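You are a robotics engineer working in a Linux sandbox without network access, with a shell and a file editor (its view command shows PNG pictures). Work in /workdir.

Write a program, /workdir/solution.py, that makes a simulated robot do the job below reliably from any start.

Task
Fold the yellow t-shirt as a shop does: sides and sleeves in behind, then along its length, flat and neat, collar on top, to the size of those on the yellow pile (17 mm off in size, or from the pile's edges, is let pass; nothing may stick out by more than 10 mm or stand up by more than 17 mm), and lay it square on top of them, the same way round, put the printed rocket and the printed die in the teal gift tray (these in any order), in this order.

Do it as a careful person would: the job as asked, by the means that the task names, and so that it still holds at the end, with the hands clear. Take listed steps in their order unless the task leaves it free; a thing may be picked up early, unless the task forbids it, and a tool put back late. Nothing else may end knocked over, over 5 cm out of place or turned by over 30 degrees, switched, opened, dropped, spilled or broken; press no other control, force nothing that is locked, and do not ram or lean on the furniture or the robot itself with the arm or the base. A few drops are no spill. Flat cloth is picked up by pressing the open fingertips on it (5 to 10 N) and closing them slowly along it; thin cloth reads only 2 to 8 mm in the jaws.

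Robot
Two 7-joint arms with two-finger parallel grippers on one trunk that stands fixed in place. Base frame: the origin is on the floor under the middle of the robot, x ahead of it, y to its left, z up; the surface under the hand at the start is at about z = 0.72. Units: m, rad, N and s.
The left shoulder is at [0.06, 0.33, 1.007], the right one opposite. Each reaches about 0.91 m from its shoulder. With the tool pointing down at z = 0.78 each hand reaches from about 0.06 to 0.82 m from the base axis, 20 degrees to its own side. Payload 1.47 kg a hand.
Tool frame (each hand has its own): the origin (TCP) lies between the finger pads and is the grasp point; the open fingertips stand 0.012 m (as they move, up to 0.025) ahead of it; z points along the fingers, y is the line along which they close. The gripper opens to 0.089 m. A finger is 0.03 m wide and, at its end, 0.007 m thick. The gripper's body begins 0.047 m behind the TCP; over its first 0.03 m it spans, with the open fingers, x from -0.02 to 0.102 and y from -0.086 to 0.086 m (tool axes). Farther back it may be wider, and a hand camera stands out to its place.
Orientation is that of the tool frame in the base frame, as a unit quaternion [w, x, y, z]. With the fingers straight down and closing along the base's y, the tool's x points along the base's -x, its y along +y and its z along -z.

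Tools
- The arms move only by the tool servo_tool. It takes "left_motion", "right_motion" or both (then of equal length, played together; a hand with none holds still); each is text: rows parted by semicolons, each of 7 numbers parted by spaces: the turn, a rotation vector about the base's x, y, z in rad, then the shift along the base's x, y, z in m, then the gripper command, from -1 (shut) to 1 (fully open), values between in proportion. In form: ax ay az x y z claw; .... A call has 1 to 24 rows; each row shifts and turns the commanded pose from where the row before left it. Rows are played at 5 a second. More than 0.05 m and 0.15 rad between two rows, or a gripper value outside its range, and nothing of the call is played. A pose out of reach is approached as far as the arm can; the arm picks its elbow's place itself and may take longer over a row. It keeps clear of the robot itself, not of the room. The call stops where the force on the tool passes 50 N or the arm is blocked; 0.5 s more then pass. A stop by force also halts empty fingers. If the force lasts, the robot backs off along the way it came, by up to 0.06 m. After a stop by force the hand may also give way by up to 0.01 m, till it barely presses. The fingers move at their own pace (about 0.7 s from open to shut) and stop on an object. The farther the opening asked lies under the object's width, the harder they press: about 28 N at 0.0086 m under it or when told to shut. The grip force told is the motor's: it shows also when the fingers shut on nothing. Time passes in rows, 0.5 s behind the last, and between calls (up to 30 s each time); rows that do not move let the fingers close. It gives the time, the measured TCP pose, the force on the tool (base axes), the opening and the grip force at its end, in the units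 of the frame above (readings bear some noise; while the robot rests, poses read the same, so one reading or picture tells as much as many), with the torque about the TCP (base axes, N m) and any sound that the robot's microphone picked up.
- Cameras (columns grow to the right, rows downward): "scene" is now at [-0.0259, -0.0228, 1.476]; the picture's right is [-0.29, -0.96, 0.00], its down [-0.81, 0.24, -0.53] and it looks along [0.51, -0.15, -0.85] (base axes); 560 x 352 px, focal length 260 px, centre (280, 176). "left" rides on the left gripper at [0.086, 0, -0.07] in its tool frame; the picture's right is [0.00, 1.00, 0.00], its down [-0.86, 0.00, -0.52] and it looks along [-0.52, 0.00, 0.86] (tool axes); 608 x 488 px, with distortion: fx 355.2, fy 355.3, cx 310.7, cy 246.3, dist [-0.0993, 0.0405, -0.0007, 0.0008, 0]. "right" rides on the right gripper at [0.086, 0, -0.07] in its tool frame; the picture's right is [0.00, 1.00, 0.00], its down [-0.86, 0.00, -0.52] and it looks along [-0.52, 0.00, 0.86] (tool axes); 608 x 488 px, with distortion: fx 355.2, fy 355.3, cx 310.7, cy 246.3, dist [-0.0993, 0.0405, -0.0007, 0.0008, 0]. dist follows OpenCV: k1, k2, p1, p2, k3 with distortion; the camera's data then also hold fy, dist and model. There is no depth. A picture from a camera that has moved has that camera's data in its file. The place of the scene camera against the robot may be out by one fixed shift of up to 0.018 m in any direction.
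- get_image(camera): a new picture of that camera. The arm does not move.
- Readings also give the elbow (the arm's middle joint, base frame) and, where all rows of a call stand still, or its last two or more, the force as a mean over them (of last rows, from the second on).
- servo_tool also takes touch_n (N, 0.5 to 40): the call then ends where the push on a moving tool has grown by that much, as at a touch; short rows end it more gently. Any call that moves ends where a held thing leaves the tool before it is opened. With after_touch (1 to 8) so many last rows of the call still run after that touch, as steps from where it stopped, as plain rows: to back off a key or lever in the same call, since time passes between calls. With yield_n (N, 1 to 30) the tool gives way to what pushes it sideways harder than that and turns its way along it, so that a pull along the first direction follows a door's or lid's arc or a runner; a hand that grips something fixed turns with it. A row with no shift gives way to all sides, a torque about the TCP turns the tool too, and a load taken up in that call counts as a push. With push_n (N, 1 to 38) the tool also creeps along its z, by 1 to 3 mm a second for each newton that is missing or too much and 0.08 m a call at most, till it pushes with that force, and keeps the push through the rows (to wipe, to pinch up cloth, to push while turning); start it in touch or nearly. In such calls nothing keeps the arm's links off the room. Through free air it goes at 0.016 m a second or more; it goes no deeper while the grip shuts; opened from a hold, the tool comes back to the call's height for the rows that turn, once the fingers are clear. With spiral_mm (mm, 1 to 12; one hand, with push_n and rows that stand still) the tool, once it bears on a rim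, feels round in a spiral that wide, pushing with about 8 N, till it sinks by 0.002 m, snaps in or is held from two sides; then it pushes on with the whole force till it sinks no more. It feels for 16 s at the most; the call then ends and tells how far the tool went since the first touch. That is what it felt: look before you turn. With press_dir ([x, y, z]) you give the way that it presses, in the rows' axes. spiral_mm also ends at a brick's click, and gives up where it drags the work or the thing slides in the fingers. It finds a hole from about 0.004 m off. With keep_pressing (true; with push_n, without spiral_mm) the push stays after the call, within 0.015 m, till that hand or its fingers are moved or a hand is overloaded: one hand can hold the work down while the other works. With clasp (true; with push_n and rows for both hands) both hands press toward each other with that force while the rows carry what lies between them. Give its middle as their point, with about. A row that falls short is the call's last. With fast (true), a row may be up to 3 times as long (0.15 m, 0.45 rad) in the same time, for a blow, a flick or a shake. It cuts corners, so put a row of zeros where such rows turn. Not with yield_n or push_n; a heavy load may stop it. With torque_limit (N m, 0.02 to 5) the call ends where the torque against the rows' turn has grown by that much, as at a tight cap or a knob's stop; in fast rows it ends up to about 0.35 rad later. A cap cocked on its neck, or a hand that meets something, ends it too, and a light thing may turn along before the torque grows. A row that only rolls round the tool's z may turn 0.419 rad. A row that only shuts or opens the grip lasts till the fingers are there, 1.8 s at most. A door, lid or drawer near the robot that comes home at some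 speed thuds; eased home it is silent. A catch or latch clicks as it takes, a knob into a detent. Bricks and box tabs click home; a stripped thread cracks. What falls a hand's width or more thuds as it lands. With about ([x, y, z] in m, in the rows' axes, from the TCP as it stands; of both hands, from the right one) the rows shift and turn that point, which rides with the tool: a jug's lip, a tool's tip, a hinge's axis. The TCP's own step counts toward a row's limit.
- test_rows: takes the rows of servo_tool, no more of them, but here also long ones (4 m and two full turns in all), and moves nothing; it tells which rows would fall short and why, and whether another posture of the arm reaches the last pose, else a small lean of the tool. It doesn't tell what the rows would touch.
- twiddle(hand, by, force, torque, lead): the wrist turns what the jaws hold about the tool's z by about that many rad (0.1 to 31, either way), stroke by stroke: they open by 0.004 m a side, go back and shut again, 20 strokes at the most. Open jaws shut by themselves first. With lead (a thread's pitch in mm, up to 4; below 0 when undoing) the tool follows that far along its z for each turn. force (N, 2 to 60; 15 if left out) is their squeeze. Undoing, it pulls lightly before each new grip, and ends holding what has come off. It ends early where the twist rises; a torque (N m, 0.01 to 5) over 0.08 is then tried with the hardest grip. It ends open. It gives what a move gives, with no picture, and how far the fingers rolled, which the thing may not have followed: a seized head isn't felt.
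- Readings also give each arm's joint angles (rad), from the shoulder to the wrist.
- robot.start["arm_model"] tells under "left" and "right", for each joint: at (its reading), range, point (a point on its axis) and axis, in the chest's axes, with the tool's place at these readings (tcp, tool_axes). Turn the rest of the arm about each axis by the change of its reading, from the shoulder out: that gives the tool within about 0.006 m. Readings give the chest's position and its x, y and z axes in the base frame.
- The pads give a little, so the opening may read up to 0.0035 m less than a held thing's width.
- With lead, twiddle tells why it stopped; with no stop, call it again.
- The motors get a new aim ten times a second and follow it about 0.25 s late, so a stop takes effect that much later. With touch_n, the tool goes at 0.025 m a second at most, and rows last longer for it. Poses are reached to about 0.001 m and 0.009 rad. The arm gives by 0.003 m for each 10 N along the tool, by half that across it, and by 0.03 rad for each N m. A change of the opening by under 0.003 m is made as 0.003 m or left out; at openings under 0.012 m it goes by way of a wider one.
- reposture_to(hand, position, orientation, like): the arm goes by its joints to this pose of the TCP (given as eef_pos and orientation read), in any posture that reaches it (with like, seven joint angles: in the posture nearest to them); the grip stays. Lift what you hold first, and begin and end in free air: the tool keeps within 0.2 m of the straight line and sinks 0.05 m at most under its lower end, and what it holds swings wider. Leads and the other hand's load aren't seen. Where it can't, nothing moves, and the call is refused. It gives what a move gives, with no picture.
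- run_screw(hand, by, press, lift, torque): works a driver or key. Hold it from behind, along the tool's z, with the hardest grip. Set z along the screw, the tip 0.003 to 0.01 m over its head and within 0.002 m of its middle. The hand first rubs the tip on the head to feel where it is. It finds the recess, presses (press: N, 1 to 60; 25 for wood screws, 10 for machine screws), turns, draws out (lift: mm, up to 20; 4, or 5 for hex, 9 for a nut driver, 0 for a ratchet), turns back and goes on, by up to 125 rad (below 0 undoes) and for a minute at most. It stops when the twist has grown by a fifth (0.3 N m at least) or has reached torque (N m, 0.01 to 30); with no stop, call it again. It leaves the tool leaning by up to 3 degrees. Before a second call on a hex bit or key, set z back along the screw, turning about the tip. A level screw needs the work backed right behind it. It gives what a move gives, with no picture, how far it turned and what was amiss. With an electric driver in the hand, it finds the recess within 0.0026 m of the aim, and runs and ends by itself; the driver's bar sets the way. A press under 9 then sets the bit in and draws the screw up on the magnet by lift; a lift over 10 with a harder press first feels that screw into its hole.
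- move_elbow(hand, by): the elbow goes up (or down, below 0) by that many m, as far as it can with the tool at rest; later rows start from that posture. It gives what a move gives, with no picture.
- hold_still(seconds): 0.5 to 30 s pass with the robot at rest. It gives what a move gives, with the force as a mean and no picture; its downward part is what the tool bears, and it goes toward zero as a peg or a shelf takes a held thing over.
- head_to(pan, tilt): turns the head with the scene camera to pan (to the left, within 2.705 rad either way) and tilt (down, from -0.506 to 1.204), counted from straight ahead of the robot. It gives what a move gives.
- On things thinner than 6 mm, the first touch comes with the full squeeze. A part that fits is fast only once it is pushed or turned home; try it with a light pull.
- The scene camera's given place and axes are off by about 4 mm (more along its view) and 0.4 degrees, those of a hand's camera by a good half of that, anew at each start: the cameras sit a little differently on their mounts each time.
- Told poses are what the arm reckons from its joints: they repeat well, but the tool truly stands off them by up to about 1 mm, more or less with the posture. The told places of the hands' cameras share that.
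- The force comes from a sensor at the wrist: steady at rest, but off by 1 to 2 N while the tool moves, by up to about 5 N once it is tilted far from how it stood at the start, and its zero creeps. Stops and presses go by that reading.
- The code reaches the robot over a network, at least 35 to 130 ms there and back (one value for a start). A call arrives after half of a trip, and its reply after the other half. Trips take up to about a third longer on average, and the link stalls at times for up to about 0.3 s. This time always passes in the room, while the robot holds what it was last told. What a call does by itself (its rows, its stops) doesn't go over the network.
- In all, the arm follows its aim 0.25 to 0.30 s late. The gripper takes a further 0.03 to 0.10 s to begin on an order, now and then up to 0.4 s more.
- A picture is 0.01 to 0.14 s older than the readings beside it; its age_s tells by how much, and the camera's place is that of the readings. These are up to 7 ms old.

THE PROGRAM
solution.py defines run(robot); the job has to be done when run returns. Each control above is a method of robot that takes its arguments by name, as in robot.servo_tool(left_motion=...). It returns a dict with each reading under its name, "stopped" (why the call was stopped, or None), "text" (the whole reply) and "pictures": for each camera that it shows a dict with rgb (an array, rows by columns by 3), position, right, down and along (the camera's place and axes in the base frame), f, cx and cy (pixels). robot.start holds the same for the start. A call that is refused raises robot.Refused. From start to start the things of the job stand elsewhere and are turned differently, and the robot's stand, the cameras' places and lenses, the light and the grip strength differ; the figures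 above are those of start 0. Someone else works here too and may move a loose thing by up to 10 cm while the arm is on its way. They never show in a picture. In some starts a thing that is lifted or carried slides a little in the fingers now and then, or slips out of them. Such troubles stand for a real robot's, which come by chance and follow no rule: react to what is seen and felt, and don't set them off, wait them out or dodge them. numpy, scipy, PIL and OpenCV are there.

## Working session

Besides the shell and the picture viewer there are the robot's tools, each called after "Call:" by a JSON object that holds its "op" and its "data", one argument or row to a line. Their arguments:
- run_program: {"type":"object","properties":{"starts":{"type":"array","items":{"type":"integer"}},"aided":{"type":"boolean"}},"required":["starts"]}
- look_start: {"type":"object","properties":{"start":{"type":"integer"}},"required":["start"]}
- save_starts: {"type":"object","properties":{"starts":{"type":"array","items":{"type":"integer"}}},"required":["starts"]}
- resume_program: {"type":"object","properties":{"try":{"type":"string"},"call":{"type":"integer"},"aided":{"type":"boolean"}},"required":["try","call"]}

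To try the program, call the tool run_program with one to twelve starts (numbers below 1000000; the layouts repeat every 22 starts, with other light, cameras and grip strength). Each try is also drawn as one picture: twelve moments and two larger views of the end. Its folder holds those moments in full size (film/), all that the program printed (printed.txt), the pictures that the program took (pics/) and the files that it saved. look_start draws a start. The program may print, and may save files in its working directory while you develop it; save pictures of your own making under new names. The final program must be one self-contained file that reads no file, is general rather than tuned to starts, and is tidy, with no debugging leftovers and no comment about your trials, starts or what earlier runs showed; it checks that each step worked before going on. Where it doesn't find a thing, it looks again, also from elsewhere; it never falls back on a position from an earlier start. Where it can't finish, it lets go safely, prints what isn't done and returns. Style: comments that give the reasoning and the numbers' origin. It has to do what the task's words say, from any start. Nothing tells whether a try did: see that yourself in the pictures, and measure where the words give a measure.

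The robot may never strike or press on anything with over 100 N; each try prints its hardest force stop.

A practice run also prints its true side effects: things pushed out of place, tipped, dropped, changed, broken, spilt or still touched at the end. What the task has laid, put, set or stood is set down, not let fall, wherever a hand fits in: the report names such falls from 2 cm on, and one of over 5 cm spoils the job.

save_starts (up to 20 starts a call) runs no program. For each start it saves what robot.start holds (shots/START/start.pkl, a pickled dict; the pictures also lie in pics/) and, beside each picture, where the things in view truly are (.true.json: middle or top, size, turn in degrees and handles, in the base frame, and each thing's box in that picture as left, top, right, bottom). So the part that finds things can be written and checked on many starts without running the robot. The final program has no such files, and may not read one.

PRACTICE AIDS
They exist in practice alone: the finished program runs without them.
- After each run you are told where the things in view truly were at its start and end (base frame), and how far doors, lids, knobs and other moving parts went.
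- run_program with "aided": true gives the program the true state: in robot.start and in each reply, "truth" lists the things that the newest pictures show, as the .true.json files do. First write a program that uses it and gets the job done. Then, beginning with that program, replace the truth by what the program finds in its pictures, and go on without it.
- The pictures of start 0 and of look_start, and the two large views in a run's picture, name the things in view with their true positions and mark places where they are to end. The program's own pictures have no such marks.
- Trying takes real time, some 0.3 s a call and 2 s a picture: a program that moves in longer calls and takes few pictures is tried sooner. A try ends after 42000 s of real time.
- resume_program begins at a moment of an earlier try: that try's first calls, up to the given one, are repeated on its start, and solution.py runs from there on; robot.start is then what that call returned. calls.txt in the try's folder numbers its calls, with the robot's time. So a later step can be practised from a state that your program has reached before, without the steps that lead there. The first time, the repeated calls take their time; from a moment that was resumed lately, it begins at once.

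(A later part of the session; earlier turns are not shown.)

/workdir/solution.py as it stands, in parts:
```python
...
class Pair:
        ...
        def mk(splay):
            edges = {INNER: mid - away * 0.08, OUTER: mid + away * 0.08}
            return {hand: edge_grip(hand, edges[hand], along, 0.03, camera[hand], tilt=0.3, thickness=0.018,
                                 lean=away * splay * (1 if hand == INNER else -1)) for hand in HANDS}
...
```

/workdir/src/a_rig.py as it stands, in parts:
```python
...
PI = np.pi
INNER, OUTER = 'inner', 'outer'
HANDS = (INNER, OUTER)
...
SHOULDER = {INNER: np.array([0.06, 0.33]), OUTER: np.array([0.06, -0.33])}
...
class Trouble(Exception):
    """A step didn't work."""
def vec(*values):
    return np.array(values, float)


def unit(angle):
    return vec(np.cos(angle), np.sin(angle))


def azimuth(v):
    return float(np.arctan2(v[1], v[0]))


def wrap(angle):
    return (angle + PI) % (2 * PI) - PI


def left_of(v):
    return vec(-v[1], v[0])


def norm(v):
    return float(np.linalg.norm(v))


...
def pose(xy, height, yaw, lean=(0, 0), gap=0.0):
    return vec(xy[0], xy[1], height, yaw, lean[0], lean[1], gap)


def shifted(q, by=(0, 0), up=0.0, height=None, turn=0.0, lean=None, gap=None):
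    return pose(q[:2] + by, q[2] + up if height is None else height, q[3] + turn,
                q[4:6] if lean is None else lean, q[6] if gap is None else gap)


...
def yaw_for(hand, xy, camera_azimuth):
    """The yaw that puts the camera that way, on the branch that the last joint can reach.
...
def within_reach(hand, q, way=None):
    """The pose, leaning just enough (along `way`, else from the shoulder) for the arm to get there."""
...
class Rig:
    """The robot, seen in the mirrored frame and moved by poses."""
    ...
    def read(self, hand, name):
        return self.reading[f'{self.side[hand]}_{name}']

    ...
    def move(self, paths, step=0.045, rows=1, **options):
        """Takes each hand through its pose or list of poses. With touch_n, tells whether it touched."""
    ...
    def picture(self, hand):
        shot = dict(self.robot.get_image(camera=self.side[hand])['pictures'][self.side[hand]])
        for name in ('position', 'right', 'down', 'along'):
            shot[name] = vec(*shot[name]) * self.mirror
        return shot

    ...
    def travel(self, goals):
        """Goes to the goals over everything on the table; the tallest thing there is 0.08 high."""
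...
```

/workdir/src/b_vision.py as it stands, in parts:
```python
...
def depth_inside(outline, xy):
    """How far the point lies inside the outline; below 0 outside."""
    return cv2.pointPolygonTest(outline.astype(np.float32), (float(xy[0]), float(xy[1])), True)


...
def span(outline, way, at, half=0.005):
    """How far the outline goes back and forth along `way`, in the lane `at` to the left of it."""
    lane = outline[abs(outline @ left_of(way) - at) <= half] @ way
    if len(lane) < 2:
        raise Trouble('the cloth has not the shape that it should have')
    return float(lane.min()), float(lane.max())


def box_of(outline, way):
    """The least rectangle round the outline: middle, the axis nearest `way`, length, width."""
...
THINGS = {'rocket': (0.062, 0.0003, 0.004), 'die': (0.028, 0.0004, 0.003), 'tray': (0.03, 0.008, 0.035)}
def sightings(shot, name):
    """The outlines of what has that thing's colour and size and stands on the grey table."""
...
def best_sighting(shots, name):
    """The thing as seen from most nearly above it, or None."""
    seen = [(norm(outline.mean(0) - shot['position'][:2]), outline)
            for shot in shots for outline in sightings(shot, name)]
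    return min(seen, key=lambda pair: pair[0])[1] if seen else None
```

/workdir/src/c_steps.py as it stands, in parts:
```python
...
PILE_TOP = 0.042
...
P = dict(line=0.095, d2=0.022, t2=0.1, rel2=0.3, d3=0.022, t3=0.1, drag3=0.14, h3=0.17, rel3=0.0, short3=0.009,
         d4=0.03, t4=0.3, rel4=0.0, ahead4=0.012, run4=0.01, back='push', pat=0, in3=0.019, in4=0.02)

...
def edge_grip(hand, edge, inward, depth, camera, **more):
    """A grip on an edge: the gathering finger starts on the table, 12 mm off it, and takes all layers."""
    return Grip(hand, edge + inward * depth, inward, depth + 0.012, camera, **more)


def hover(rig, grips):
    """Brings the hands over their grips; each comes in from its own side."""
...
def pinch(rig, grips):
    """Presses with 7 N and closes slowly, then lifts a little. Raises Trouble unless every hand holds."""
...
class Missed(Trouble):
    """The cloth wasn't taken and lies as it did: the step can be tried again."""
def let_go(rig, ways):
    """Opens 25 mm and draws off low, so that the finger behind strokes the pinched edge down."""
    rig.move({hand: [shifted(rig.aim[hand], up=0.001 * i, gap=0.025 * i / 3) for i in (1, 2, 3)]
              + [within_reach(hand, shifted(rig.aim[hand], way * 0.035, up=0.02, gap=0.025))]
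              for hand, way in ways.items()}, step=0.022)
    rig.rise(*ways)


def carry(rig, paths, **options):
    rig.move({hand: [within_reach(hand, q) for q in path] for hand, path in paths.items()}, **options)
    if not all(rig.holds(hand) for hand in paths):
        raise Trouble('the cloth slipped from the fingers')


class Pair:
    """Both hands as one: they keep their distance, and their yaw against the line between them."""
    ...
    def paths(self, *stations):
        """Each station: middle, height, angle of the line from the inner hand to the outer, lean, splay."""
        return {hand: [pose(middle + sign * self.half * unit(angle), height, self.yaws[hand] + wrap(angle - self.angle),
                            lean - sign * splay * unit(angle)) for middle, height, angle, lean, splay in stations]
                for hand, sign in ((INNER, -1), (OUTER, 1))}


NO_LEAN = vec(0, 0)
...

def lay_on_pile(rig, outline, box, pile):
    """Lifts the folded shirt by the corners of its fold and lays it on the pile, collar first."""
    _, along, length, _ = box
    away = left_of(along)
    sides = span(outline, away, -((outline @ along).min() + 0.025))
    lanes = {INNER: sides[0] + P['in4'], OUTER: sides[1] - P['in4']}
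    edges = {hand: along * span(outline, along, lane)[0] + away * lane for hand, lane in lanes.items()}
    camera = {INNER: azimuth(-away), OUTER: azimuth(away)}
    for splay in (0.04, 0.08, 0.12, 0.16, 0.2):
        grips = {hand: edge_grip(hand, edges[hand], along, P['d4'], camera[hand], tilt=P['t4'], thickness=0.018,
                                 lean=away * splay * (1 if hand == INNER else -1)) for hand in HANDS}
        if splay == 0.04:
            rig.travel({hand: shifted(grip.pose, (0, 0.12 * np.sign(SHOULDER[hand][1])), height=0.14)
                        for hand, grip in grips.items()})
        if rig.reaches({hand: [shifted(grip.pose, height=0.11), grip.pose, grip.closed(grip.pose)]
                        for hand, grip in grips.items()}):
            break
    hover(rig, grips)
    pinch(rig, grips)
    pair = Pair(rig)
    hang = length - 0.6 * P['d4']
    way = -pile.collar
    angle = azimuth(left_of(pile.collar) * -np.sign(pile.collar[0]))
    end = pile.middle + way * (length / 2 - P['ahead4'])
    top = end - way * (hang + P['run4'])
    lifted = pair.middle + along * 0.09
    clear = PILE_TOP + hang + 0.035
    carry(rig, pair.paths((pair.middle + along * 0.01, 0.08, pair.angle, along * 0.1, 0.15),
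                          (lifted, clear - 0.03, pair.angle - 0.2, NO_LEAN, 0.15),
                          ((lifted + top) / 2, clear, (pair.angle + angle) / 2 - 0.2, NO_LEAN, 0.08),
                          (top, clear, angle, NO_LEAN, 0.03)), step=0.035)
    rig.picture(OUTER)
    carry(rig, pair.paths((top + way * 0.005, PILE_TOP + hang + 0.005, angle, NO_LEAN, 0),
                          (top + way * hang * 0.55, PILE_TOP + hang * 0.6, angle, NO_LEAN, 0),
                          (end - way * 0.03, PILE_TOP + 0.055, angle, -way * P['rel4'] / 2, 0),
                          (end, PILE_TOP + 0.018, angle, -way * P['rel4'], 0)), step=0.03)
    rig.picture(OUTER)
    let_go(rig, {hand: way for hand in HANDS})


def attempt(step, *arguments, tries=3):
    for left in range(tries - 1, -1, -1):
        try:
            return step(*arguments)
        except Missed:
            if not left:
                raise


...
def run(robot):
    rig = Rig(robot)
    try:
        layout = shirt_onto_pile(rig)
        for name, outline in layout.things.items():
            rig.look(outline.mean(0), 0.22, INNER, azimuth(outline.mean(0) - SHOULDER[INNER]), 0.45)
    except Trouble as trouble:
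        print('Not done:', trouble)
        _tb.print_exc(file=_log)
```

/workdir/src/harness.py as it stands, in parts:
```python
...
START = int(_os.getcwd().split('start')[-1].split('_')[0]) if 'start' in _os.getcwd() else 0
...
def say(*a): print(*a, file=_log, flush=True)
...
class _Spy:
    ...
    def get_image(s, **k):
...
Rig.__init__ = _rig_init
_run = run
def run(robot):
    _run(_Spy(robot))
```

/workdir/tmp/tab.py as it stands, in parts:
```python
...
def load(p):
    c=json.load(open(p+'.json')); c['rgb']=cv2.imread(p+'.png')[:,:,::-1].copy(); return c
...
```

View /workdir/tmp/o.png

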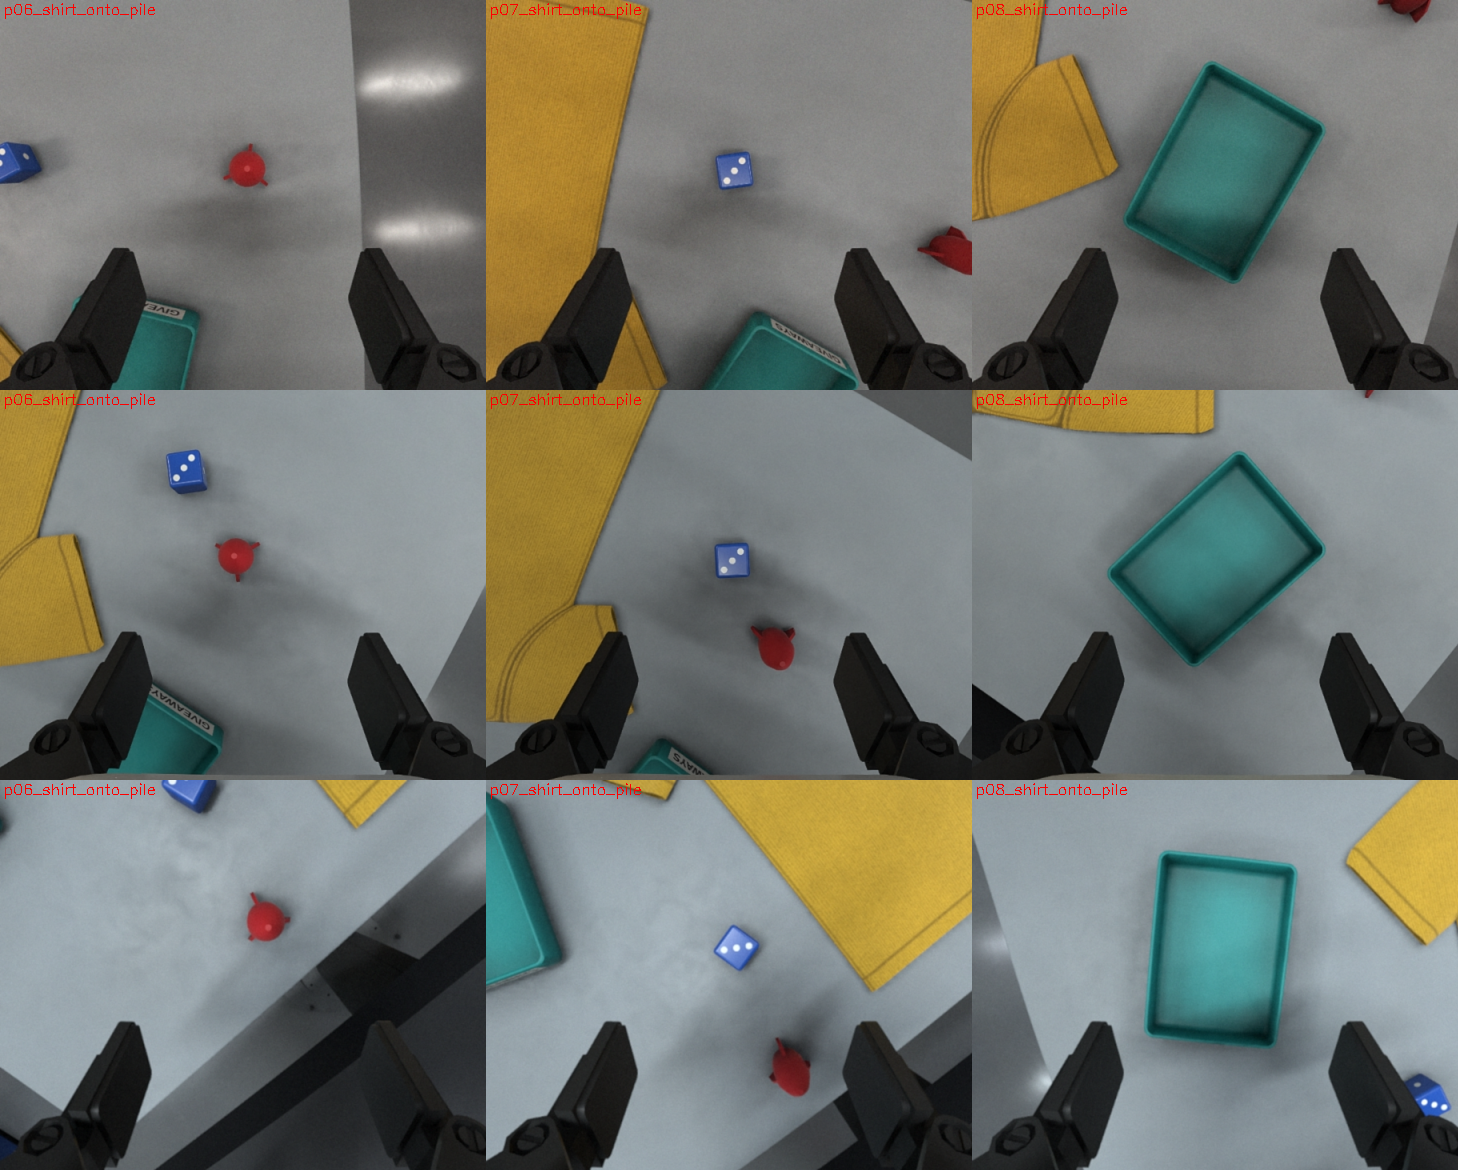

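```bash
cd /workdir; python3 - <<'E'
s=open('src/c_steps.py').read()
a=s.index('def lay_on_pile'); b=s.index('def attempt')
s=s[:a]+'''def lay_on_pile(rig, outline, box, pile):
    """Lifts the folded shirt by the corners of its fold and lays it on the pile, collar first."""
    _, along, length, _ = box
    away = left_of(along)
    sides = span(outline, away, -((outline @ along).min() + 0.025))
    lanes = {INNER: sides[0] + P['in4'], OUTER: sides[1] - P['in4']}
    # Both cameras face the same way: facing outward, the inner one would end under its forearm.
    grips = {hand: edge_grip(hand, along * span(outline, along, lane)[0] + away * lane, along, P['d4'], azimuth(away),
                             tilt=P['t4'], thickness=0.018, lean=away * (0.04 if hand == INNER else -0.04))
             for hand, lane in lanes.items()}
    hover(rig, grips)
    pinch(rig, grips)
    pair = Pair(rig)
    hang = length - 0.6 * P['d4']
    way = -pile.collar
    angle = azimuth(left_of(pile.collar) * -np.sign(pile.collar[0]))
    end = pile.middle + way * (length / 2 - P['ahead4'])
    top = end - way * (hang + P['run4'])
    lifted = pair.middle + along * 0.04
    clear = PILE_TOP + hang + 0.03
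    # Turning before going outward takes the inner hand out from under the outer forearm.
    carry(rig, pair.paths((pair.middle + along * 0.01, 0.08, pair.angle, along * 0.15, 0.04),
                          (lifted, clear - 0.02, pair.angle - 0.15, NO_LEAN, 0.04),
                          (lifted + 0.4 * (top - lifted), clear, pair.angle + 0.7 * wrap(angle - pair.angle), NO_LEAN, 0.04),
                          (top, clear, angle, NO_LEAN, 0.04)), step=0.03)
    rig.picture(OUTER)
    rig.head()
    carry(rig, pair.paths((top + way * 0.005, PILE_TOP + hang + 0.005, angle, NO_LEAN, 0.04),
                          (top + way * hang * 0.55, PILE_TOP + hang * 0.6, angle, NO_LEAN, 0.04),
                          (end - way * 0.03, PILE_TOP + 0.055, angle, -way * P['rel4'] / 2, 0.04),
                          (end, PILE_TOP + 0.018, angle, -way * P['rel4'], 0.04)), step=0.03)
    rig.picture(OUTER)
    let_go(rig, {hand: way for hand in HANDS})


# ------------------------------------------------------------------------- the rocket and the die

TRAY_FLOOR = 0.004


def find(rig, name, near):
    """The thing's outline from close and straight above. Where it isn't, looks wider, then all over."""
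    def look(xy, height):
        shot = rig.look(xy, height, INNER, azimuth(xy - SHOULDER[INNER]), 0.45)
        return best_sighting([shot], name)

    places = [] if near is None else [(near, 0.25), (near, 0.45)]
    places += [(vec(x, y), 0.45) for y in (0.12, 0.38, -0.1) for x in (0.42, 0.66)]
    for xy, height in places:
        outline = look(xy, height)
        for _ in range(3):
            if outline is None:
                break
            if height < 0.3 and norm(outline.mean(0) - xy) < 0.03:
                return outline
            xy, height = outline.mean(0), 0.25
            outline = look(xy, height)
    raise Trouble(f'the {name} was not found')


def thickest_part(outline):
    """The middle of the greatest circle inside the outline: the rocket's body, without its fins."""
    corner = outline.min(0) - 0.002
    mask = cv2.fillPoly(np.zeros((300, 300), np.uint8), [((outline - corner) / 0.0005).astype(np.int32)], 1)
    depth = cv2.distanceTransform(mask, cv2.DIST_L2, 5)
    rows, columns = np.nonzero(depth > 0.85 * depth.max())
    return corner + 0.0005 * vec(columns.mean(), rows.mean())


def plan_grip(name, outline, others):
    """The open hand's pose round the thing, with as much room for the fingers as there is."""
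    middle, axis, length, width = box_of(outline, unit(0))
    if name == 'die':
        height, headings = 0.008, azimuth(axis) + np.arange(4) * PI / 2
    elif max(length, width) > 0.052:        # the rocket lies on its side
        middle, height = thickest_part(outline), 0.005
        headings = azimuth(axis if length > width else left_of(axis)) + vec(0, PI)
    else:                                   # it stands: the fingertips stay above its fins
        middle, height, headings = thickest_part(outline), 0.022, np.arange(12) * PI / 6

    def cost(heading):
        gaps = abs((others - middle) @ np.stack([unit(heading), left_of(unit(heading))], 1)) - (0.015, 0.045)
        return (max(0.0, 0.015 - gaps.max(1).min())
                + 0.002 * abs(wrap(heading - azimuth(middle - SHOULDER[INNER]))))

    heading = min(headings, key=cost)
    q = within_reach(INNER, pose(middle, height, yaw_for(INNER, middle, heading), gap=0.06), unit(heading))
    return shifted(q, up=0.015 * norm(q[4:6]))


def put_in_tray(rig, name, outline, tray, others):
    """Carries the thing low over the table and sets it down in the tray's freer half."""
    def held():
        return rig.read(INNER, 'opening') > 0.012

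    grip = plan_grip(name, outline, np.concatenate([tray, *others]))
    over = shifted(grip, height=0.085)
    rig.travel({INNER: over})
    rig.move({INNER: over})
    # Someone may have moved it while the hand was on its way.
    if not any(norm(seen.mean(0) - outline.mean(0)) < 0.012 for seen in sightings(rig.picture(INNER), name)):
        raise Missed(f'the {name} was moved')
    if rig.move({INNER: grip}, step=0.02, touch_n=5):
        raise Missed(f'the fingers met something on their way down to the {name}')
    rig.move({INNER: shifted(grip, gap=0.036)})
    rig.move({INNER: shifted(grip, gap=0)}, rows=4)
    width = rig.read(INNER, 'opening')

    middle, axis, length, breadth = box_of(tray, unit(0))
    axis = axis if length > breadth else left_of(axis)
    inside = [other.mean(0) for other in others if depth_inside(tray, other.mean(0)) > 0]
    # The first thing goes to the half away from the second one, which then needn't pass over it.
    shunned = (inside or [other.mean(0) for other in others] or [grip[:2]])[0]
    spot = middle - axis * 0.032 * np.sign((shunned - middle) @ axis)
    # The jaws open across the tray, where there is room for them.
    heading = azimuth(axis * np.sign(axis @ (spot - SHOULDER[INNER])))
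    turn = yaw_for(INNER, spot, heading) - grip[3]
    lean = unit(azimuth(grip[4:6]) + turn) * norm(grip[4:6])
    down = within_reach(INNER, shifted(grip, spot - grip[:2], up=TRAY_FLOOR, turn=turn, lean=lean, gap=0), unit(heading))
    lift = 0.045 if name == 'rocket' or inside else 0.075       # over the rim, or over the rocket
    for path in (shifted(grip, up=lift, gap=0), shifted(down, up=lift - TRAY_FLOOR), shifted(down, up=0.02)):
        if not held():
            rig.move({INNER: shifted(rig.aim[INNER], up=0.03, gap=0.05)})
            raise Missed(f'the {name} is not in the fingers')
        rig.move({INNER: path}, step=0.03)
    rig.move({INNER: shifted(down, up=-0.006)}, step=0.005, touch_n=2.5)
    rig.move({INNER: shifted(rig.aim[INNER], up=0.001, gap=width + 0.018)}, rows=4)
    rig.move({INNER: shifted(rig.aim[INNER], height=0.09)}, step=0.025)


def fill_tray(rig, layout):
    places = {name: None if outline is None else outline.mean(0) for name, outline in layout.things.items()}
    outlines = {}
    for _ in range(8):
        for name in ('die', 'rocket', 'tray'):
            outlines[name] = find(rig, name, places[name])
            places[name] = outlines[name].mean(0)
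        say('THINGS', places)
        todo = [name for name in ('rocket', 'die') if depth_inside(outlines['tray'], places[name]) < 0.012]
        if not todo:
            return
        name = todo[0]
        try:
            put_in_tray(rig, name, outlines[name], outlines['tray'], [outlines['die' if name == 'rocket' else 'rocket']])
            places[name] = rig.aim[INNER][:2]
        except Missed as missed:
            say('MISSED', missed)
    raise Trouble('the rocket and the die are not both in the tray')


'''+s[b:]
s=s.replace('''        for name, outline in layout.things.items():
            rig.look(outline.mean(0), 0.22, INNER, azimuth(outline.mean(0) - SHOULDER[INNER]), 0.45)
''','''        fill_tray(rig, layout)
''')
s=s.replace("in3=0.019, in4=0.02)","in3=0.019, in4=0.014)")
open('src/c_steps.py','w').write(s)
s=open('src/harness.py').read()
s=s.replace("_run = run\n",'''def _head(self):
    p = self.robot.r.get_image(camera='scene')['pictures']['scene']; _n[0] += 1
    cv2.imwrite('p%02d_head.png' % _n[0], p['rgb'][:, :, ::-1])
Rig.head = _head
_run = run
''')
open('src/harness.py','w').write(s)
E
cat > src/var.py <<'E'
P.update([{}, dict(t3=0.2, d3=0.028, rel3=0.3, t4=0.15, d4=0.035, rel4=0.3), dict(t3=0.0, d3=0.018, t4=0.45, d4=0.025, rel4=0.5, back=8)][START // 22 % 3])
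E
cat > mk.sh <<'E'
#!/bin/bash
cd /workdir; cat src/a_rig.py src/b_vision.py src/c_steps.py src/harness.py src/var.py > solution.py; python3 -m pyflakes solution.py 2>/dev/null || python3 -m py_compile solution.py
E
chmod +x mk.sh; ./mk.sh
python3 - <<'E'
# offline test of grip planning on R009 close-ups
import sys,os,json,glob,cv2,numpy as np
src=open('/workdir/src/a_rig.py').read()+open('/workdir/src/b_vision.py').read()+open('/workdir/src/c_steps.py').read()
exec(src)
np.set_printoptions(precision=3,suppress=True)
for f in sorted(glob.glob('/workdir/runs/009_start*/p0[678]*.json')):
    d=json.load(open(f)); m=vec(1,d['mirror'],1)
    shot={k:(np.array(v)*m if k in('position','right','down','along') else v) for k,v in d.items()}
    shot['rgb']=cv2.imread(f[:-5]+'.png')[:,:,::-1]
    for name in THINGS:
        o=best_sighting([shot],name)
        if o is None or norm(o.mean(0)-shot['position'][:2])>0.04: continue
        t=[t for t in d['truth'] if name in t['name'] and 'centre' in t][0]; c=(np.array(t['centre'])*m)[:2]
        if name=='tray': b=box_of(o,unit(0)); print(name,b[0]-c,b[2:],np.degrees(azimuth(b[1]))%90,(t['yaw']*m[1])%90)
        else:
            q=plan_grip(name,o,np.array([[5.,5.]])); print(name,q[:2]-c,q[2:],np.round(box_of(o,unit(0))[2:],3),np.degrees(q[3])%90,(t['yaw']*m[1])%90)
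E
```

```text
rocket [0.001 0.002] [0.022 2.094 0.    0.    0.06 ] [0.03  0.033] 30.000000000000014 43.0
die [-0.002 -0.002] [0.008 1.824 0.    0.    0.06 ] [0.029 0.029] 14.519254684448256 15.0
tray [-0.    -0.001] (0.15755292768933982, 0.11536705800199198) 69.3323745727539 69.0
rocket [0.005 0.002] [0.022 3.142 0.    0.    0.06 ] [0.032 0.032] 0.0 22.0
die [0.001 0.001] [ 0.009  2.526  0.049 -0.035  0.06 ] [0.029 0.029] 54.725101470947266 54.0
tray [0.001 0.001] (0.1570841289796362, 0.1148980438869106) 86.3956527709961 86.0
rocket [-0.003 -0.003] [0.022 2.618 0.    0.    0.06 ] [0.032 0.03 ] 59.99999999999997 35.0
die [ 0.001 -0.001] [ 0.01   2.602  0.12  -0.072  0.06 ] [0.028 0.028] 59.106765747070284 59.0
tray [ 0.001 -0.001] (0.15371106999717077, 0.11274381610886022) 11.990937232971191 12.0
rocket [ 0.002 -0.005] [0.022 3.142 0.    0.    0.06 ] [0.031 0.032] 0.0 43.0
die [-0.001 -0.001] [0.008 2.767 0.    0.    0.06 ] [0.029 0.029] 68.52633666992188 68.0
tray [-0.002  0.   ] (0.1564244467518201, 0.11462804803914714) 18.033069610595703 18.0
rocket [-0.005  0.001] [0.022 2.618 0.    0.    0.06 ] [0.033 0.032] 59.99999999999997 0.0
die [0.    0.001] [ 0.009  2.666  0.036 -0.018  0.06 ] [0.03  0.029] 62.75312042236331 63.0
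tray [-0.001  0.002] (0.11758835083165037, 0.16010834575438618) 79.2746810913086 79.0
rocket [ 0.005 -0.002] [0.022 3.142 0.    0.    0.06 ] [0.031 0.034] 89.99999999999997 13.0
die [-0.001 -0.003] [0.008 1.952 0.    0.    0.06 ] [0.03  0.029] 21.840658187866225 22.0
```

Call:
{"op": "run_program", "data": {
  "starts": [18,22,51,11,41,58,2,26,60,17,25,53],
  "aided": true
}}

```text
start 18: the program ran to its end; ended at 267 s after 160 calls; force stops 0; side effects: none; picture: runs/011_start18/film.png
truly, at the start (base frame, m): yellow t-shirt middle [0.496, -0.15, 0.722], its own corners (two of the hem, then the upper outer ends) [[0.265, 0.017, 0.722], [0.265, -0.316, 0.722], [0.611, -0.402, 0.723], [0.611, 0.103, 0.723]], the middle of its top edge [0.699, -0.15, 0.722], 100% lying open; printed rocket middle [0.262, 0.197, 0.751], turned 175.0 degrees; teal gift tray top [0.453, 0.156, 0.724], turned -103.0 degrees; printed die middle [0.341, 0.052, 0.734], turned -80.0 degrees; teal gift tray middle [0.453, 0.156, 0.735], turned -103.0 degrees
truly, at the end (base frame, m): yellow t-shirt middle [0.428, -0.537, 0.774], its own corners (two of the hem, then the upper outer ends) [[0.532, -0.483, 0.77], [0.536, -0.601, 0.768], [0.458, -0.527, 0.767], [0.466, -0.568, 0.772]], the middle of its top edge [0.54, -0.526, 0.764], 29% lying open; printed rocket middle [0.481, 0.148, 0.755], turned -164.0 degrees; teal gift tray top [0.453, 0.156, 0.724], turned -103.0 degrees; printed die middle [0.425, 0.163, 0.738], turned -13.0 degrees; teal gift tray middle [0.453, 0.156, 0.735], turned -103.0 degrees; folded yellow t-shirt middle [0.464, -0.535, 0.751], turned -90.0 degrees; folded yellow t-shirt middle [0.475, -0.539, 0.73], turned -91.0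 degrees

start 22: the program ran to its end; ended at 222 s after 137 calls; force stops 0; side effects: none; picture: runs/011_start22/film.png
truly, at the start (base frame, m): yellow t-shirt middle [0.594, -0.193, 0.722], its own corners (two of the hem, then the upper outer ends) [[0.35, -0.046, 0.722], [0.377, -0.377, 0.722], [0.728, -0.436, 0.723], [0.689, 0.067, 0.723]], the middle of its top edge [0.796, -0.177, 0.722], 100% lying open; printed rocket middle [0.399, 0.188, 0.751], turned -85.0 degrees; teal gift tray top [0.536, 0.112, 0.724], turned -99.0 degrees; printed die middle [0.361, 0.057, 0.734], turned -140.0 degrees; teal gift tray middle [0.536, 0.112, 0.735], turned -99.0 degrees
truly, at the end (base frame, m): yellow t-shirt middle [0.485, -0.605, 0.772], its own corners (two of the hem, then the upper outer ends) [[0.582, -0.516, 0.759], [0.561, -0.704, 0.768], [0.526, -0.596, 0.77], [0.539, -0.645, 0.78]], the middle of its top edge [0.601, -0.596, 0.763], 32% lying open; printed rocket middle [0.57, 0.104, 0.755], turned -70.0 degrees; teal gift tray top [0.536, 0.112, 0.724], turned -99.0 degrees; printed die middle [0.505, 0.118, 0.738], turned -99.0 degrees; teal gift tray middle [0.536, 0.112, 0.735], turned -99.0 degrees; folded yellow t-shirt middle [0.497, -0.61, 0.751], turned -90.0 degrees; folded yellow t-shirt middle [0.508, -0.605, 0.73], turned -91.0 degrees

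start 51: the program ran to its end; ended at 175 s after 96 calls; force stops 0; side effects: od pile was pushed out of place; picture: runs/011_start51/film.png
truly, at the start (base frame, m): yellow t-shirt middle [0.626, -0.239, 0.722], its own corners (two of the hem, then the upper outer ends) [[0.401, -0.064, 0.722], [0.389, -0.397, 0.722], [0.731, -0.495, 0.723], [0.75, 0.009, 0.723]], the middle of its top edge [0.829, -0.247, 0.722], 100% lying open; printed rocket middle [0.43, 0.232, 0.751], turned -167.0 degrees; teal gift tray top [0.566, 0.166, 0.724], turned -90.0 degrees; printed die middle [0.397, 0.003, 0.734], turned 22.0 degrees; teal gift tray middle [0.566, 0.166, 0.735], turned -90.0 degrees
truly, at the end (base frame, m): yellow t-shirt middle [0.571, -0.538, 0.747], its own corners (two of the hem, then the upper outer ends) [[0.573, -0.358, 0.755], [0.556, -0.527, 0.722], [0.628, -0.577, 0.731], [0.603, -0.587, 0.756]], the middle of its top edge [0.687, -0.622, 0.726], 32% lying open; printed rocket middle [0.43, 0.232, 0.751], turned -167.0 degrees; teal gift tray top [0.566, 0.166, 0.724], turned -90.0 degrees; printed die middle [0.397, 0.003, 0.734], turned 22.0 degrees; teal gift tray middle [0.566, 0.166, 0.735], turned -90.0 degrees; folded yellow t-shirt middle [0.45, -0.418, 0.751], turned -88.0 degrees; folded yellow t-shirt middle [0.464, -0.415, 0.73], turned -91.0 degrees
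Not done: no print is seen on top of the pile

start 11: the program ran to its end; ended at 18 s after 11 calls; force stops 0; side effects: none; picture: runs/011_start11/film.png
truly, at the start (base frame, m): yellow t-shirt middle [0.546, -0.2, 0.722], its own corners (two of the hem, then the upper outer ends) [[0.315, -0.033, 0.722], [0.315, -0.366, 0.722], [0.661, -0.452, 0.723], [0.661, 0.053, 0.723]], the middle of its top edge [0.749, -0.2, 0.722], 100% lying open; printed rocket middle [0.312, 0.064, 0.751], turned -137.0 degrees; teal gift tray top [0.603, 0.189, 0.724], turned -111.0 degrees; printed die middle [0.424, 0.038, 0.734], turned 105.0 degrees; teal gift tray middle [0.603, 0.189, 0.735], turned -111.0 degrees
truly, at the end (base frame, m): yellow t-shirt middle [0.546, -0.2, 0.722], its own corners (two of the hem, then the upper outer ends) [[0.315, -0.033, 0.722], [0.315, -0.366, 0.722], [0.661, -0.452, 0.723], [0.661, 0.053, 0.723]], the middle of its top edge [0.749, -0.2, 0.722], 100% lying open; printed rocket middle [0.312, 0.064, 0.751], turned -137.0 degrees; teal gift tray top [0.603, 0.189, 0.724], turned -111.0 degrees; printed die middle [0.424, 0.038, 0.734], turned 105.0 degrees; teal gift tray middle [0.603, 0.189, 0.735], turned -111.0 degrees
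Not done: stopped in row 1 (left hand): the arm was blocked (arm near the other arm); the commanded pose is now the measured one

start 41: the program ran to its end; ended at 134 s after 74 calls; force stops 1, the hardest at 51 N; side effects: od pile was pushed out of place; od pile was pushed out of place; picture: runs/011_start41/film.png
truly, at the start (base frame, m): yellow t-shirt middle [0.55, -0.247, 0.722], its own corners (two of the hem, then the upper outer ends) [[0.319, -0.08, 0.722], [0.318, -0.413, 0.722], [0.665, -0.499, 0.723], [0.665, 0.005, 0.723]], the middle of its top edge [0.753, -0.247, 0.722], 100% lying open; printed rocket middle [0.404, 0.224, 0.751], turned -169.0 degrees; teal gift tray top [0.703, 0.107, 0.724], turned -124.0 degrees; printed die middle [0.571, 0.123, 0.734], turned 48.0 degrees; teal gift tray middle [0.703, 0.107, 0.735], turned -124.0 degrees
truly, at the end (base frame, m): yellow t-shirt middle [0.403, -0.085, 0.731], its own corners (two of the hem, then the upper outer ends) [[0.407, -0.208, 0.725], [0.474, -0.194, 0.722], [0.383, -0.11, 0.729], [0.467, -0.092, 0.725]], the middle of its top edge [0.405, -0.188, 0.722], 28% lying open; teal gift tray top [0.703, 0.107, 0.724], turned -124.0 degrees; teal gift tray middle [0.703, 0.107, 0.735], turned -124.0 degrees; folded yellow t-shirt middle [0.467, -0.323, 0.749], turned -71.0 degrees; folded yellow t-shirt middle [0.534, -0.4, 0.73], turned -77.0 degrees
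Not done: stopped in row 1 (right hand): the force on the tool passed its limit at 51 N (the readings are from after the stop) (hand on the other arm); the commanded pose is now the measured one

start 58: the program ran to its end; ended at 164 s after 86 calls; force stops 0; side effects: od pile was pushed out of place; od pile was pushed out of place; picture: runs/011_start58/film.png
truly, at the start (base frame, m): yellow t-shirt middle [0.464, -0.149, 0.722], its own corners (two of the hem, then the upper outer ends) [[0.233, 0.018, 0.722], [0.232, -0.315, 0.722], [0.578, -0.401, 0.723], [0.58, 0.103, 0.723]], the middle of its top edge [0.667, -0.149, 0.722], 100% lying open; printed rocket middle [0.407, 0.195, 0.751], turned -94.0 degrees; teal gift tray top [0.554, 0.191, 0.724], turned -96.0 degrees; printed die middle [0.303, 0.084, 0.734], turned 93.0 degrees; teal gift tray middle [0.554, 0.191, 0.735], turned -96.0 degrees
truly, at the end (base frame, m): yellow t-shirt middle [0.55, -0.521, 0.753], its own corners (two of the hem, then the upper outer ends) [[0.652, -0.475, 0.742], [0.623, -0.528, 0.732], [0.587, -0.554, 0.745], [0.575, -0.57, 0.726]], the middle of its top edge [0.643, -0.566, 0.74], 20% lying open; printed rocket middle [0.407, 0.195, 0.751], turned -94.0 degrees; teal gift tray top [0.554, 0.191, 0.724], turned -96.0 degrees; printed die middle [0.303, 0.084, 0.734], turned 93.0 degrees; teal gift tray middle [0.554, 0.191, 0.735], turned -96.0 degrees; folded yellow t-shirt middle [0.547, -0.423, 0.73], turned -85.0 degrees; folded yellow t-shirt middle [0.471, -0.328, 0.748], turned -73.0 degrees
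Not done: no print is seen on top of the pile

start 2: the program ran to its end; ended at 182 s after 94 calls; force stops 0; side effects: od pile was pushed out of place; od tee is still touched; picture: runs/011_start2/film.png
truly, at the start (base frame, m): yellow t-shirt middle [0.59, 0.104, 0.722], its own corners (two of the hem, then the upper outer ends) [[0.821, -0.063, 0.722], [0.822, 0.27, 0.722], [0.476, 0.356, 0.723], [0.475, -0.148, 0.723]], the middle of its top edge [0.387, 0.104, 0.722], 100% lying open; printed rocket middle [0.675, -0.381, 0.751], turned -133.0 degrees; teal gift tray top [0.494, -0.249, 0.724], turned 72.0 degrees; printed die middle [0.7, -0.171, 0.734], turned 22.0 degrees; teal gift tray middle [0.494, -0.249, 0.735], turned 72.0 degrees
truly, at the end (base frame, m): yellow t-shirt middle [0.788, 0.356, 0.771], its own corners (two of the hem, then the upper outer ends) [[0.697, 0.289, 0.772], [0.656, 0.392, 0.777], [0.715, 0.378, 0.766], [0.768, 0.358, 0.766]], the middle of its top edge [0.703, 0.294, 0.772], 32% lying open; printed rocket middle [0.675, -0.381, 0.751], turned -133.0 degrees; teal gift tray top [0.494, -0.249, 0.724], turned 72.0 degrees; printed die middle [0.7, -0.171, 0.734], turned 22.0 degrees; folded yellow t-shirt middle [0.752, 0.344, 0.73], turned 108.0 degrees; folded yellow t-shirt middle [0.759, 0.351, 0.751], turned 111.0 degrees; teal gift tray middle [0.494, -0.249, 0.735], turned 72.0 degrees
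Not done: stopped in row 1 (left hand): the arm was blocked; the commanded pose is now the measured one

start 26: the program ran to its end; ended at 243 s after 140 calls; force stops 0; side effects: none; picture: runs/011_start26/film.png
truly, at the start (base frame, m): yellow t-shirt middle [0.607, 0.274, 0.722], its own corners (two of the hem, then the upper outer ends) [[0.848, 0.121, 0.722], [0.828, 0.454, 0.722], [0.477, 0.518, 0.723], [0.508, 0.015, 0.723]], the middle of its top edge [0.404, 0.261, 0.722], 100% lying open; printed rocket middle [0.648, -0.04, 0.751], turned 0.0 degrees; teal gift tray top [0.53, -0.119, 0.724], turned 11.0 degrees; printed die middle [0.669, 0.046, 0.734], turned -153.0 degrees; teal gift tray middle [0.53, -0.119, 0.735], turned 11.0 degrees
truly, at the end (base frame, m): yellow t-shirt middle [0.615, 0.696, 0.773], its own corners (two of the hem, then the upper outer ends) [[0.519, 0.645, 0.77], [0.518, 0.723, 0.777], [0.546, 0.717, 0.769], [0.616, 0.661, 0.77]], the middle of its top edge [0.52, 0.655, 0.77], 31% lying open; printed rocket middle [0.536, -0.145, 0.755], turned 71.0 degrees; teal gift tray top [0.53, -0.119, 0.724], turned 11.0 degrees; printed die middle [0.523, -0.086, 0.738], turned -79.0 degrees; teal gift tray middle [0.53, -0.119, 0.735], turned 11.0 degrees; folded yellow t-shirt middle [0.601, 0.689, 0.751], turned 106.0 degrees; folded yellow t-shirt middle [0.594, 0.675, 0.73], turned 105.0 degrees

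start 60: the program ran to its end; ended at 146 s after 77 calls; force stops 0; side effects: none; picture: runs/011_start60/film.png
truly, at the start (base frame, m): yellow t-shirt middle [0.679, 0.131, 0.722], its own corners (two of the hem, then the upper outer ends) [[0.914, -0.031, 0.722], [0.907, 0.302, 0.722], [0.559, 0.381, 0.723], [0.569, -0.124, 0.723]], the middle of its top edge [0.476, 0.127, 0.722], 100% lying open; printed rocket middle [0.711, -0.183, 0.751], turned 158.0 degrees; teal gift tray top [0.588, -0.238, 0.724], turned 94.0 degrees; printed die middle [0.744, -0.108, 0.734], turned -54.0 degrees; teal gift tray middle [0.588, -0.238, 0.735], turned 94.0 degrees
truly, at the end (base frame, m): yellow t-shirt middle [0.406, 0.173, 0.726], its own corners (two of the hem, then the upper outer ends) [[0.436, 0.388, 0.726], [0.515, 0.388, 0.734], [0.368, 0.083, 0.74], [0.439, 0.037, 0.726]], the middle of its top edge [0.369, -0.021, 0.722], 57% lying open; teal gift tray top [0.588, -0.238, 0.724], turned 94.0 degrees; teal gift tray middle [0.588, -0.238, 0.735], turned 94.0 degrees
Not done: a pinch took no cloth

start 17: the program ran to its end; ended at 293 s after 168 calls; force stops 0; side effects: none; picture: runs/011_start17/film.png
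truly, at the start (base frame, m): yellow t-shirt middle [0.628, 0.298, 0.722], its own corners (two of the hem, then the upper outer ends) [[0.869, 0.146, 0.722], [0.849, 0.478, 0.722], [0.498, 0.542, 0.723], [0.529, 0.039, 0.723]], the middle of its top edge [0.425, 0.285, 0.722], 100% lying open; printed rocket middle [0.67, -0.054, 0.751], turned -35.0 degrees; teal gift tray top [0.445, -0.041, 0.724], turned 78.0 degrees; printed die middle [0.714, 0.015, 0.734], turned 31.0 degrees; teal gift tray middle [0.445, -0.041, 0.735], turned 78.0 degrees
truly, at the end (base frame, m): yellow t-shirt middle [0.599, 0.684, 0.765], its own corners (two of the hem, then the upper outer ends) [[0.501, 0.644, 0.769], [0.496, 0.761, 0.769], [0.59, 0.769, 0.772], [0.554, 0.61, 0.773]], the middle of its top edge [0.486, 0.652, 0.77], 34% lying open; printed rocket middle [0.418, -0.037, 0.755], turned -43.0 degrees; teal gift tray top [0.445, -0.041, 0.724], turned 78.0 degrees; printed die middle [0.477, -0.047, 0.738], turned -12.0 degrees; teal gift tray middle [0.445, -0.041, 0.735], turned 78.0 degrees; folded yellow t-shirt middle [0.56, 0.689, 0.751], turned 100.0 degrees; folded yellow t-shirt middle [0.554, 0.673, 0.73], turned 99.0 degrees

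start 25: the program ran to its end; ended at 111 s after 62 calls; force stops 0; side effects: none; picture: runs/011_start25/film.png
truly, at the start (base frame, m): yellow t-shirt middle [0.54, 0.139, 0.722], its own corners (two of the hem, then the upper outer ends) [[0.77, -0.03, 0.722], [0.773, 0.303, 0.722], [0.428, 0.392, 0.723], [0.422, -0.112, 0.723]], the middle of its top edge [0.337, 0.141, 0.722], 100% lying open; printed rocket middle [0.793, -0.246, 0.751], turned 92.0 degrees; teal gift tray top [0.579, -0.3, 0.724], turned -163.0 degrees; printed die middle [0.727, -0.092, 0.734], turned -22.0 degrees; teal gift tray middle [0.579, -0.3, 0.735], turned -163.0 degrees
truly, at the end (base frame, m): yellow t-shirt middle [0.407, 0.182, 0.727], its own corners (two of the hem, then the upper outer ends) [[0.423, 0.407, 0.728], [0.494, 0.395, 0.741], [0.358, 0.09, 0.737], [0.441, 0.053, 0.727]], the middle of its top edge [0.371, -0.009, 0.722], 54% lying open; printed rocket middle [0.793, -0.246, 0.751], turned 92.0 degrees; teal gift tray top [0.579, -0.3, 0.724], turned -163.0 degrees; teal gift tray middle [0.579, -0.3, 0.735], turned -163.0 degrees
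Not done: an arm cannot get where it is needed

start 53: the program ran to its end; ended at 145 s after 76 calls; force stops 0; side effects: none; picture: runs/011_start53/film.png
truly, at the start (base frame, m): yellow t-shirt middle [0.574, 0.241, 0.722], its own corners (two of the hem, then the upper outer ends) [[0.795, 0.062, 0.722], [0.815, 0.394, 0.722], [0.474, 0.5, 0.723], [0.445, -0.004, 0.723]], the middle of its top edge [0.371, 0.253, 0.722], 100% lying open; printed rocket middle [0.618, 0.003, 0.751], turned -72.0 degrees; teal gift tray top [0.504, -0.152, 0.724], turned 108.0 degrees; printed die middle [0.676, -0.121, 0.734], turned -53.0 degrees; teal gift tray middle [0.504, -0.152, 0.735], turned 108.0 degrees
truly, at the end (base frame, m): yellow t-shirt middle [0.384, 0.281, 0.727], its own corners (two of the hem, then the upper outer ends) [[0.415, 0.505, 0.728], [0.486, 0.486, 0.735], [0.342, 0.185, 0.74], [0.411, 0.155, 0.725]], the middle of its top edge [0.333, 0.095, 0.722], 56% lying open; printed rocket middle [0.618, 0.003, 0.751], turned -72.0 degrees; teal gift tray top [0.504, -0.152, 0.724], turned 108.0 degrees; printed die middle [0.676, -0.121, 0.734], turned -53.0 degrees; teal gift tray middle [0.504, -0.152, 0.735], turned 108.0 degrees
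Not done: a pinch took no cloth
```

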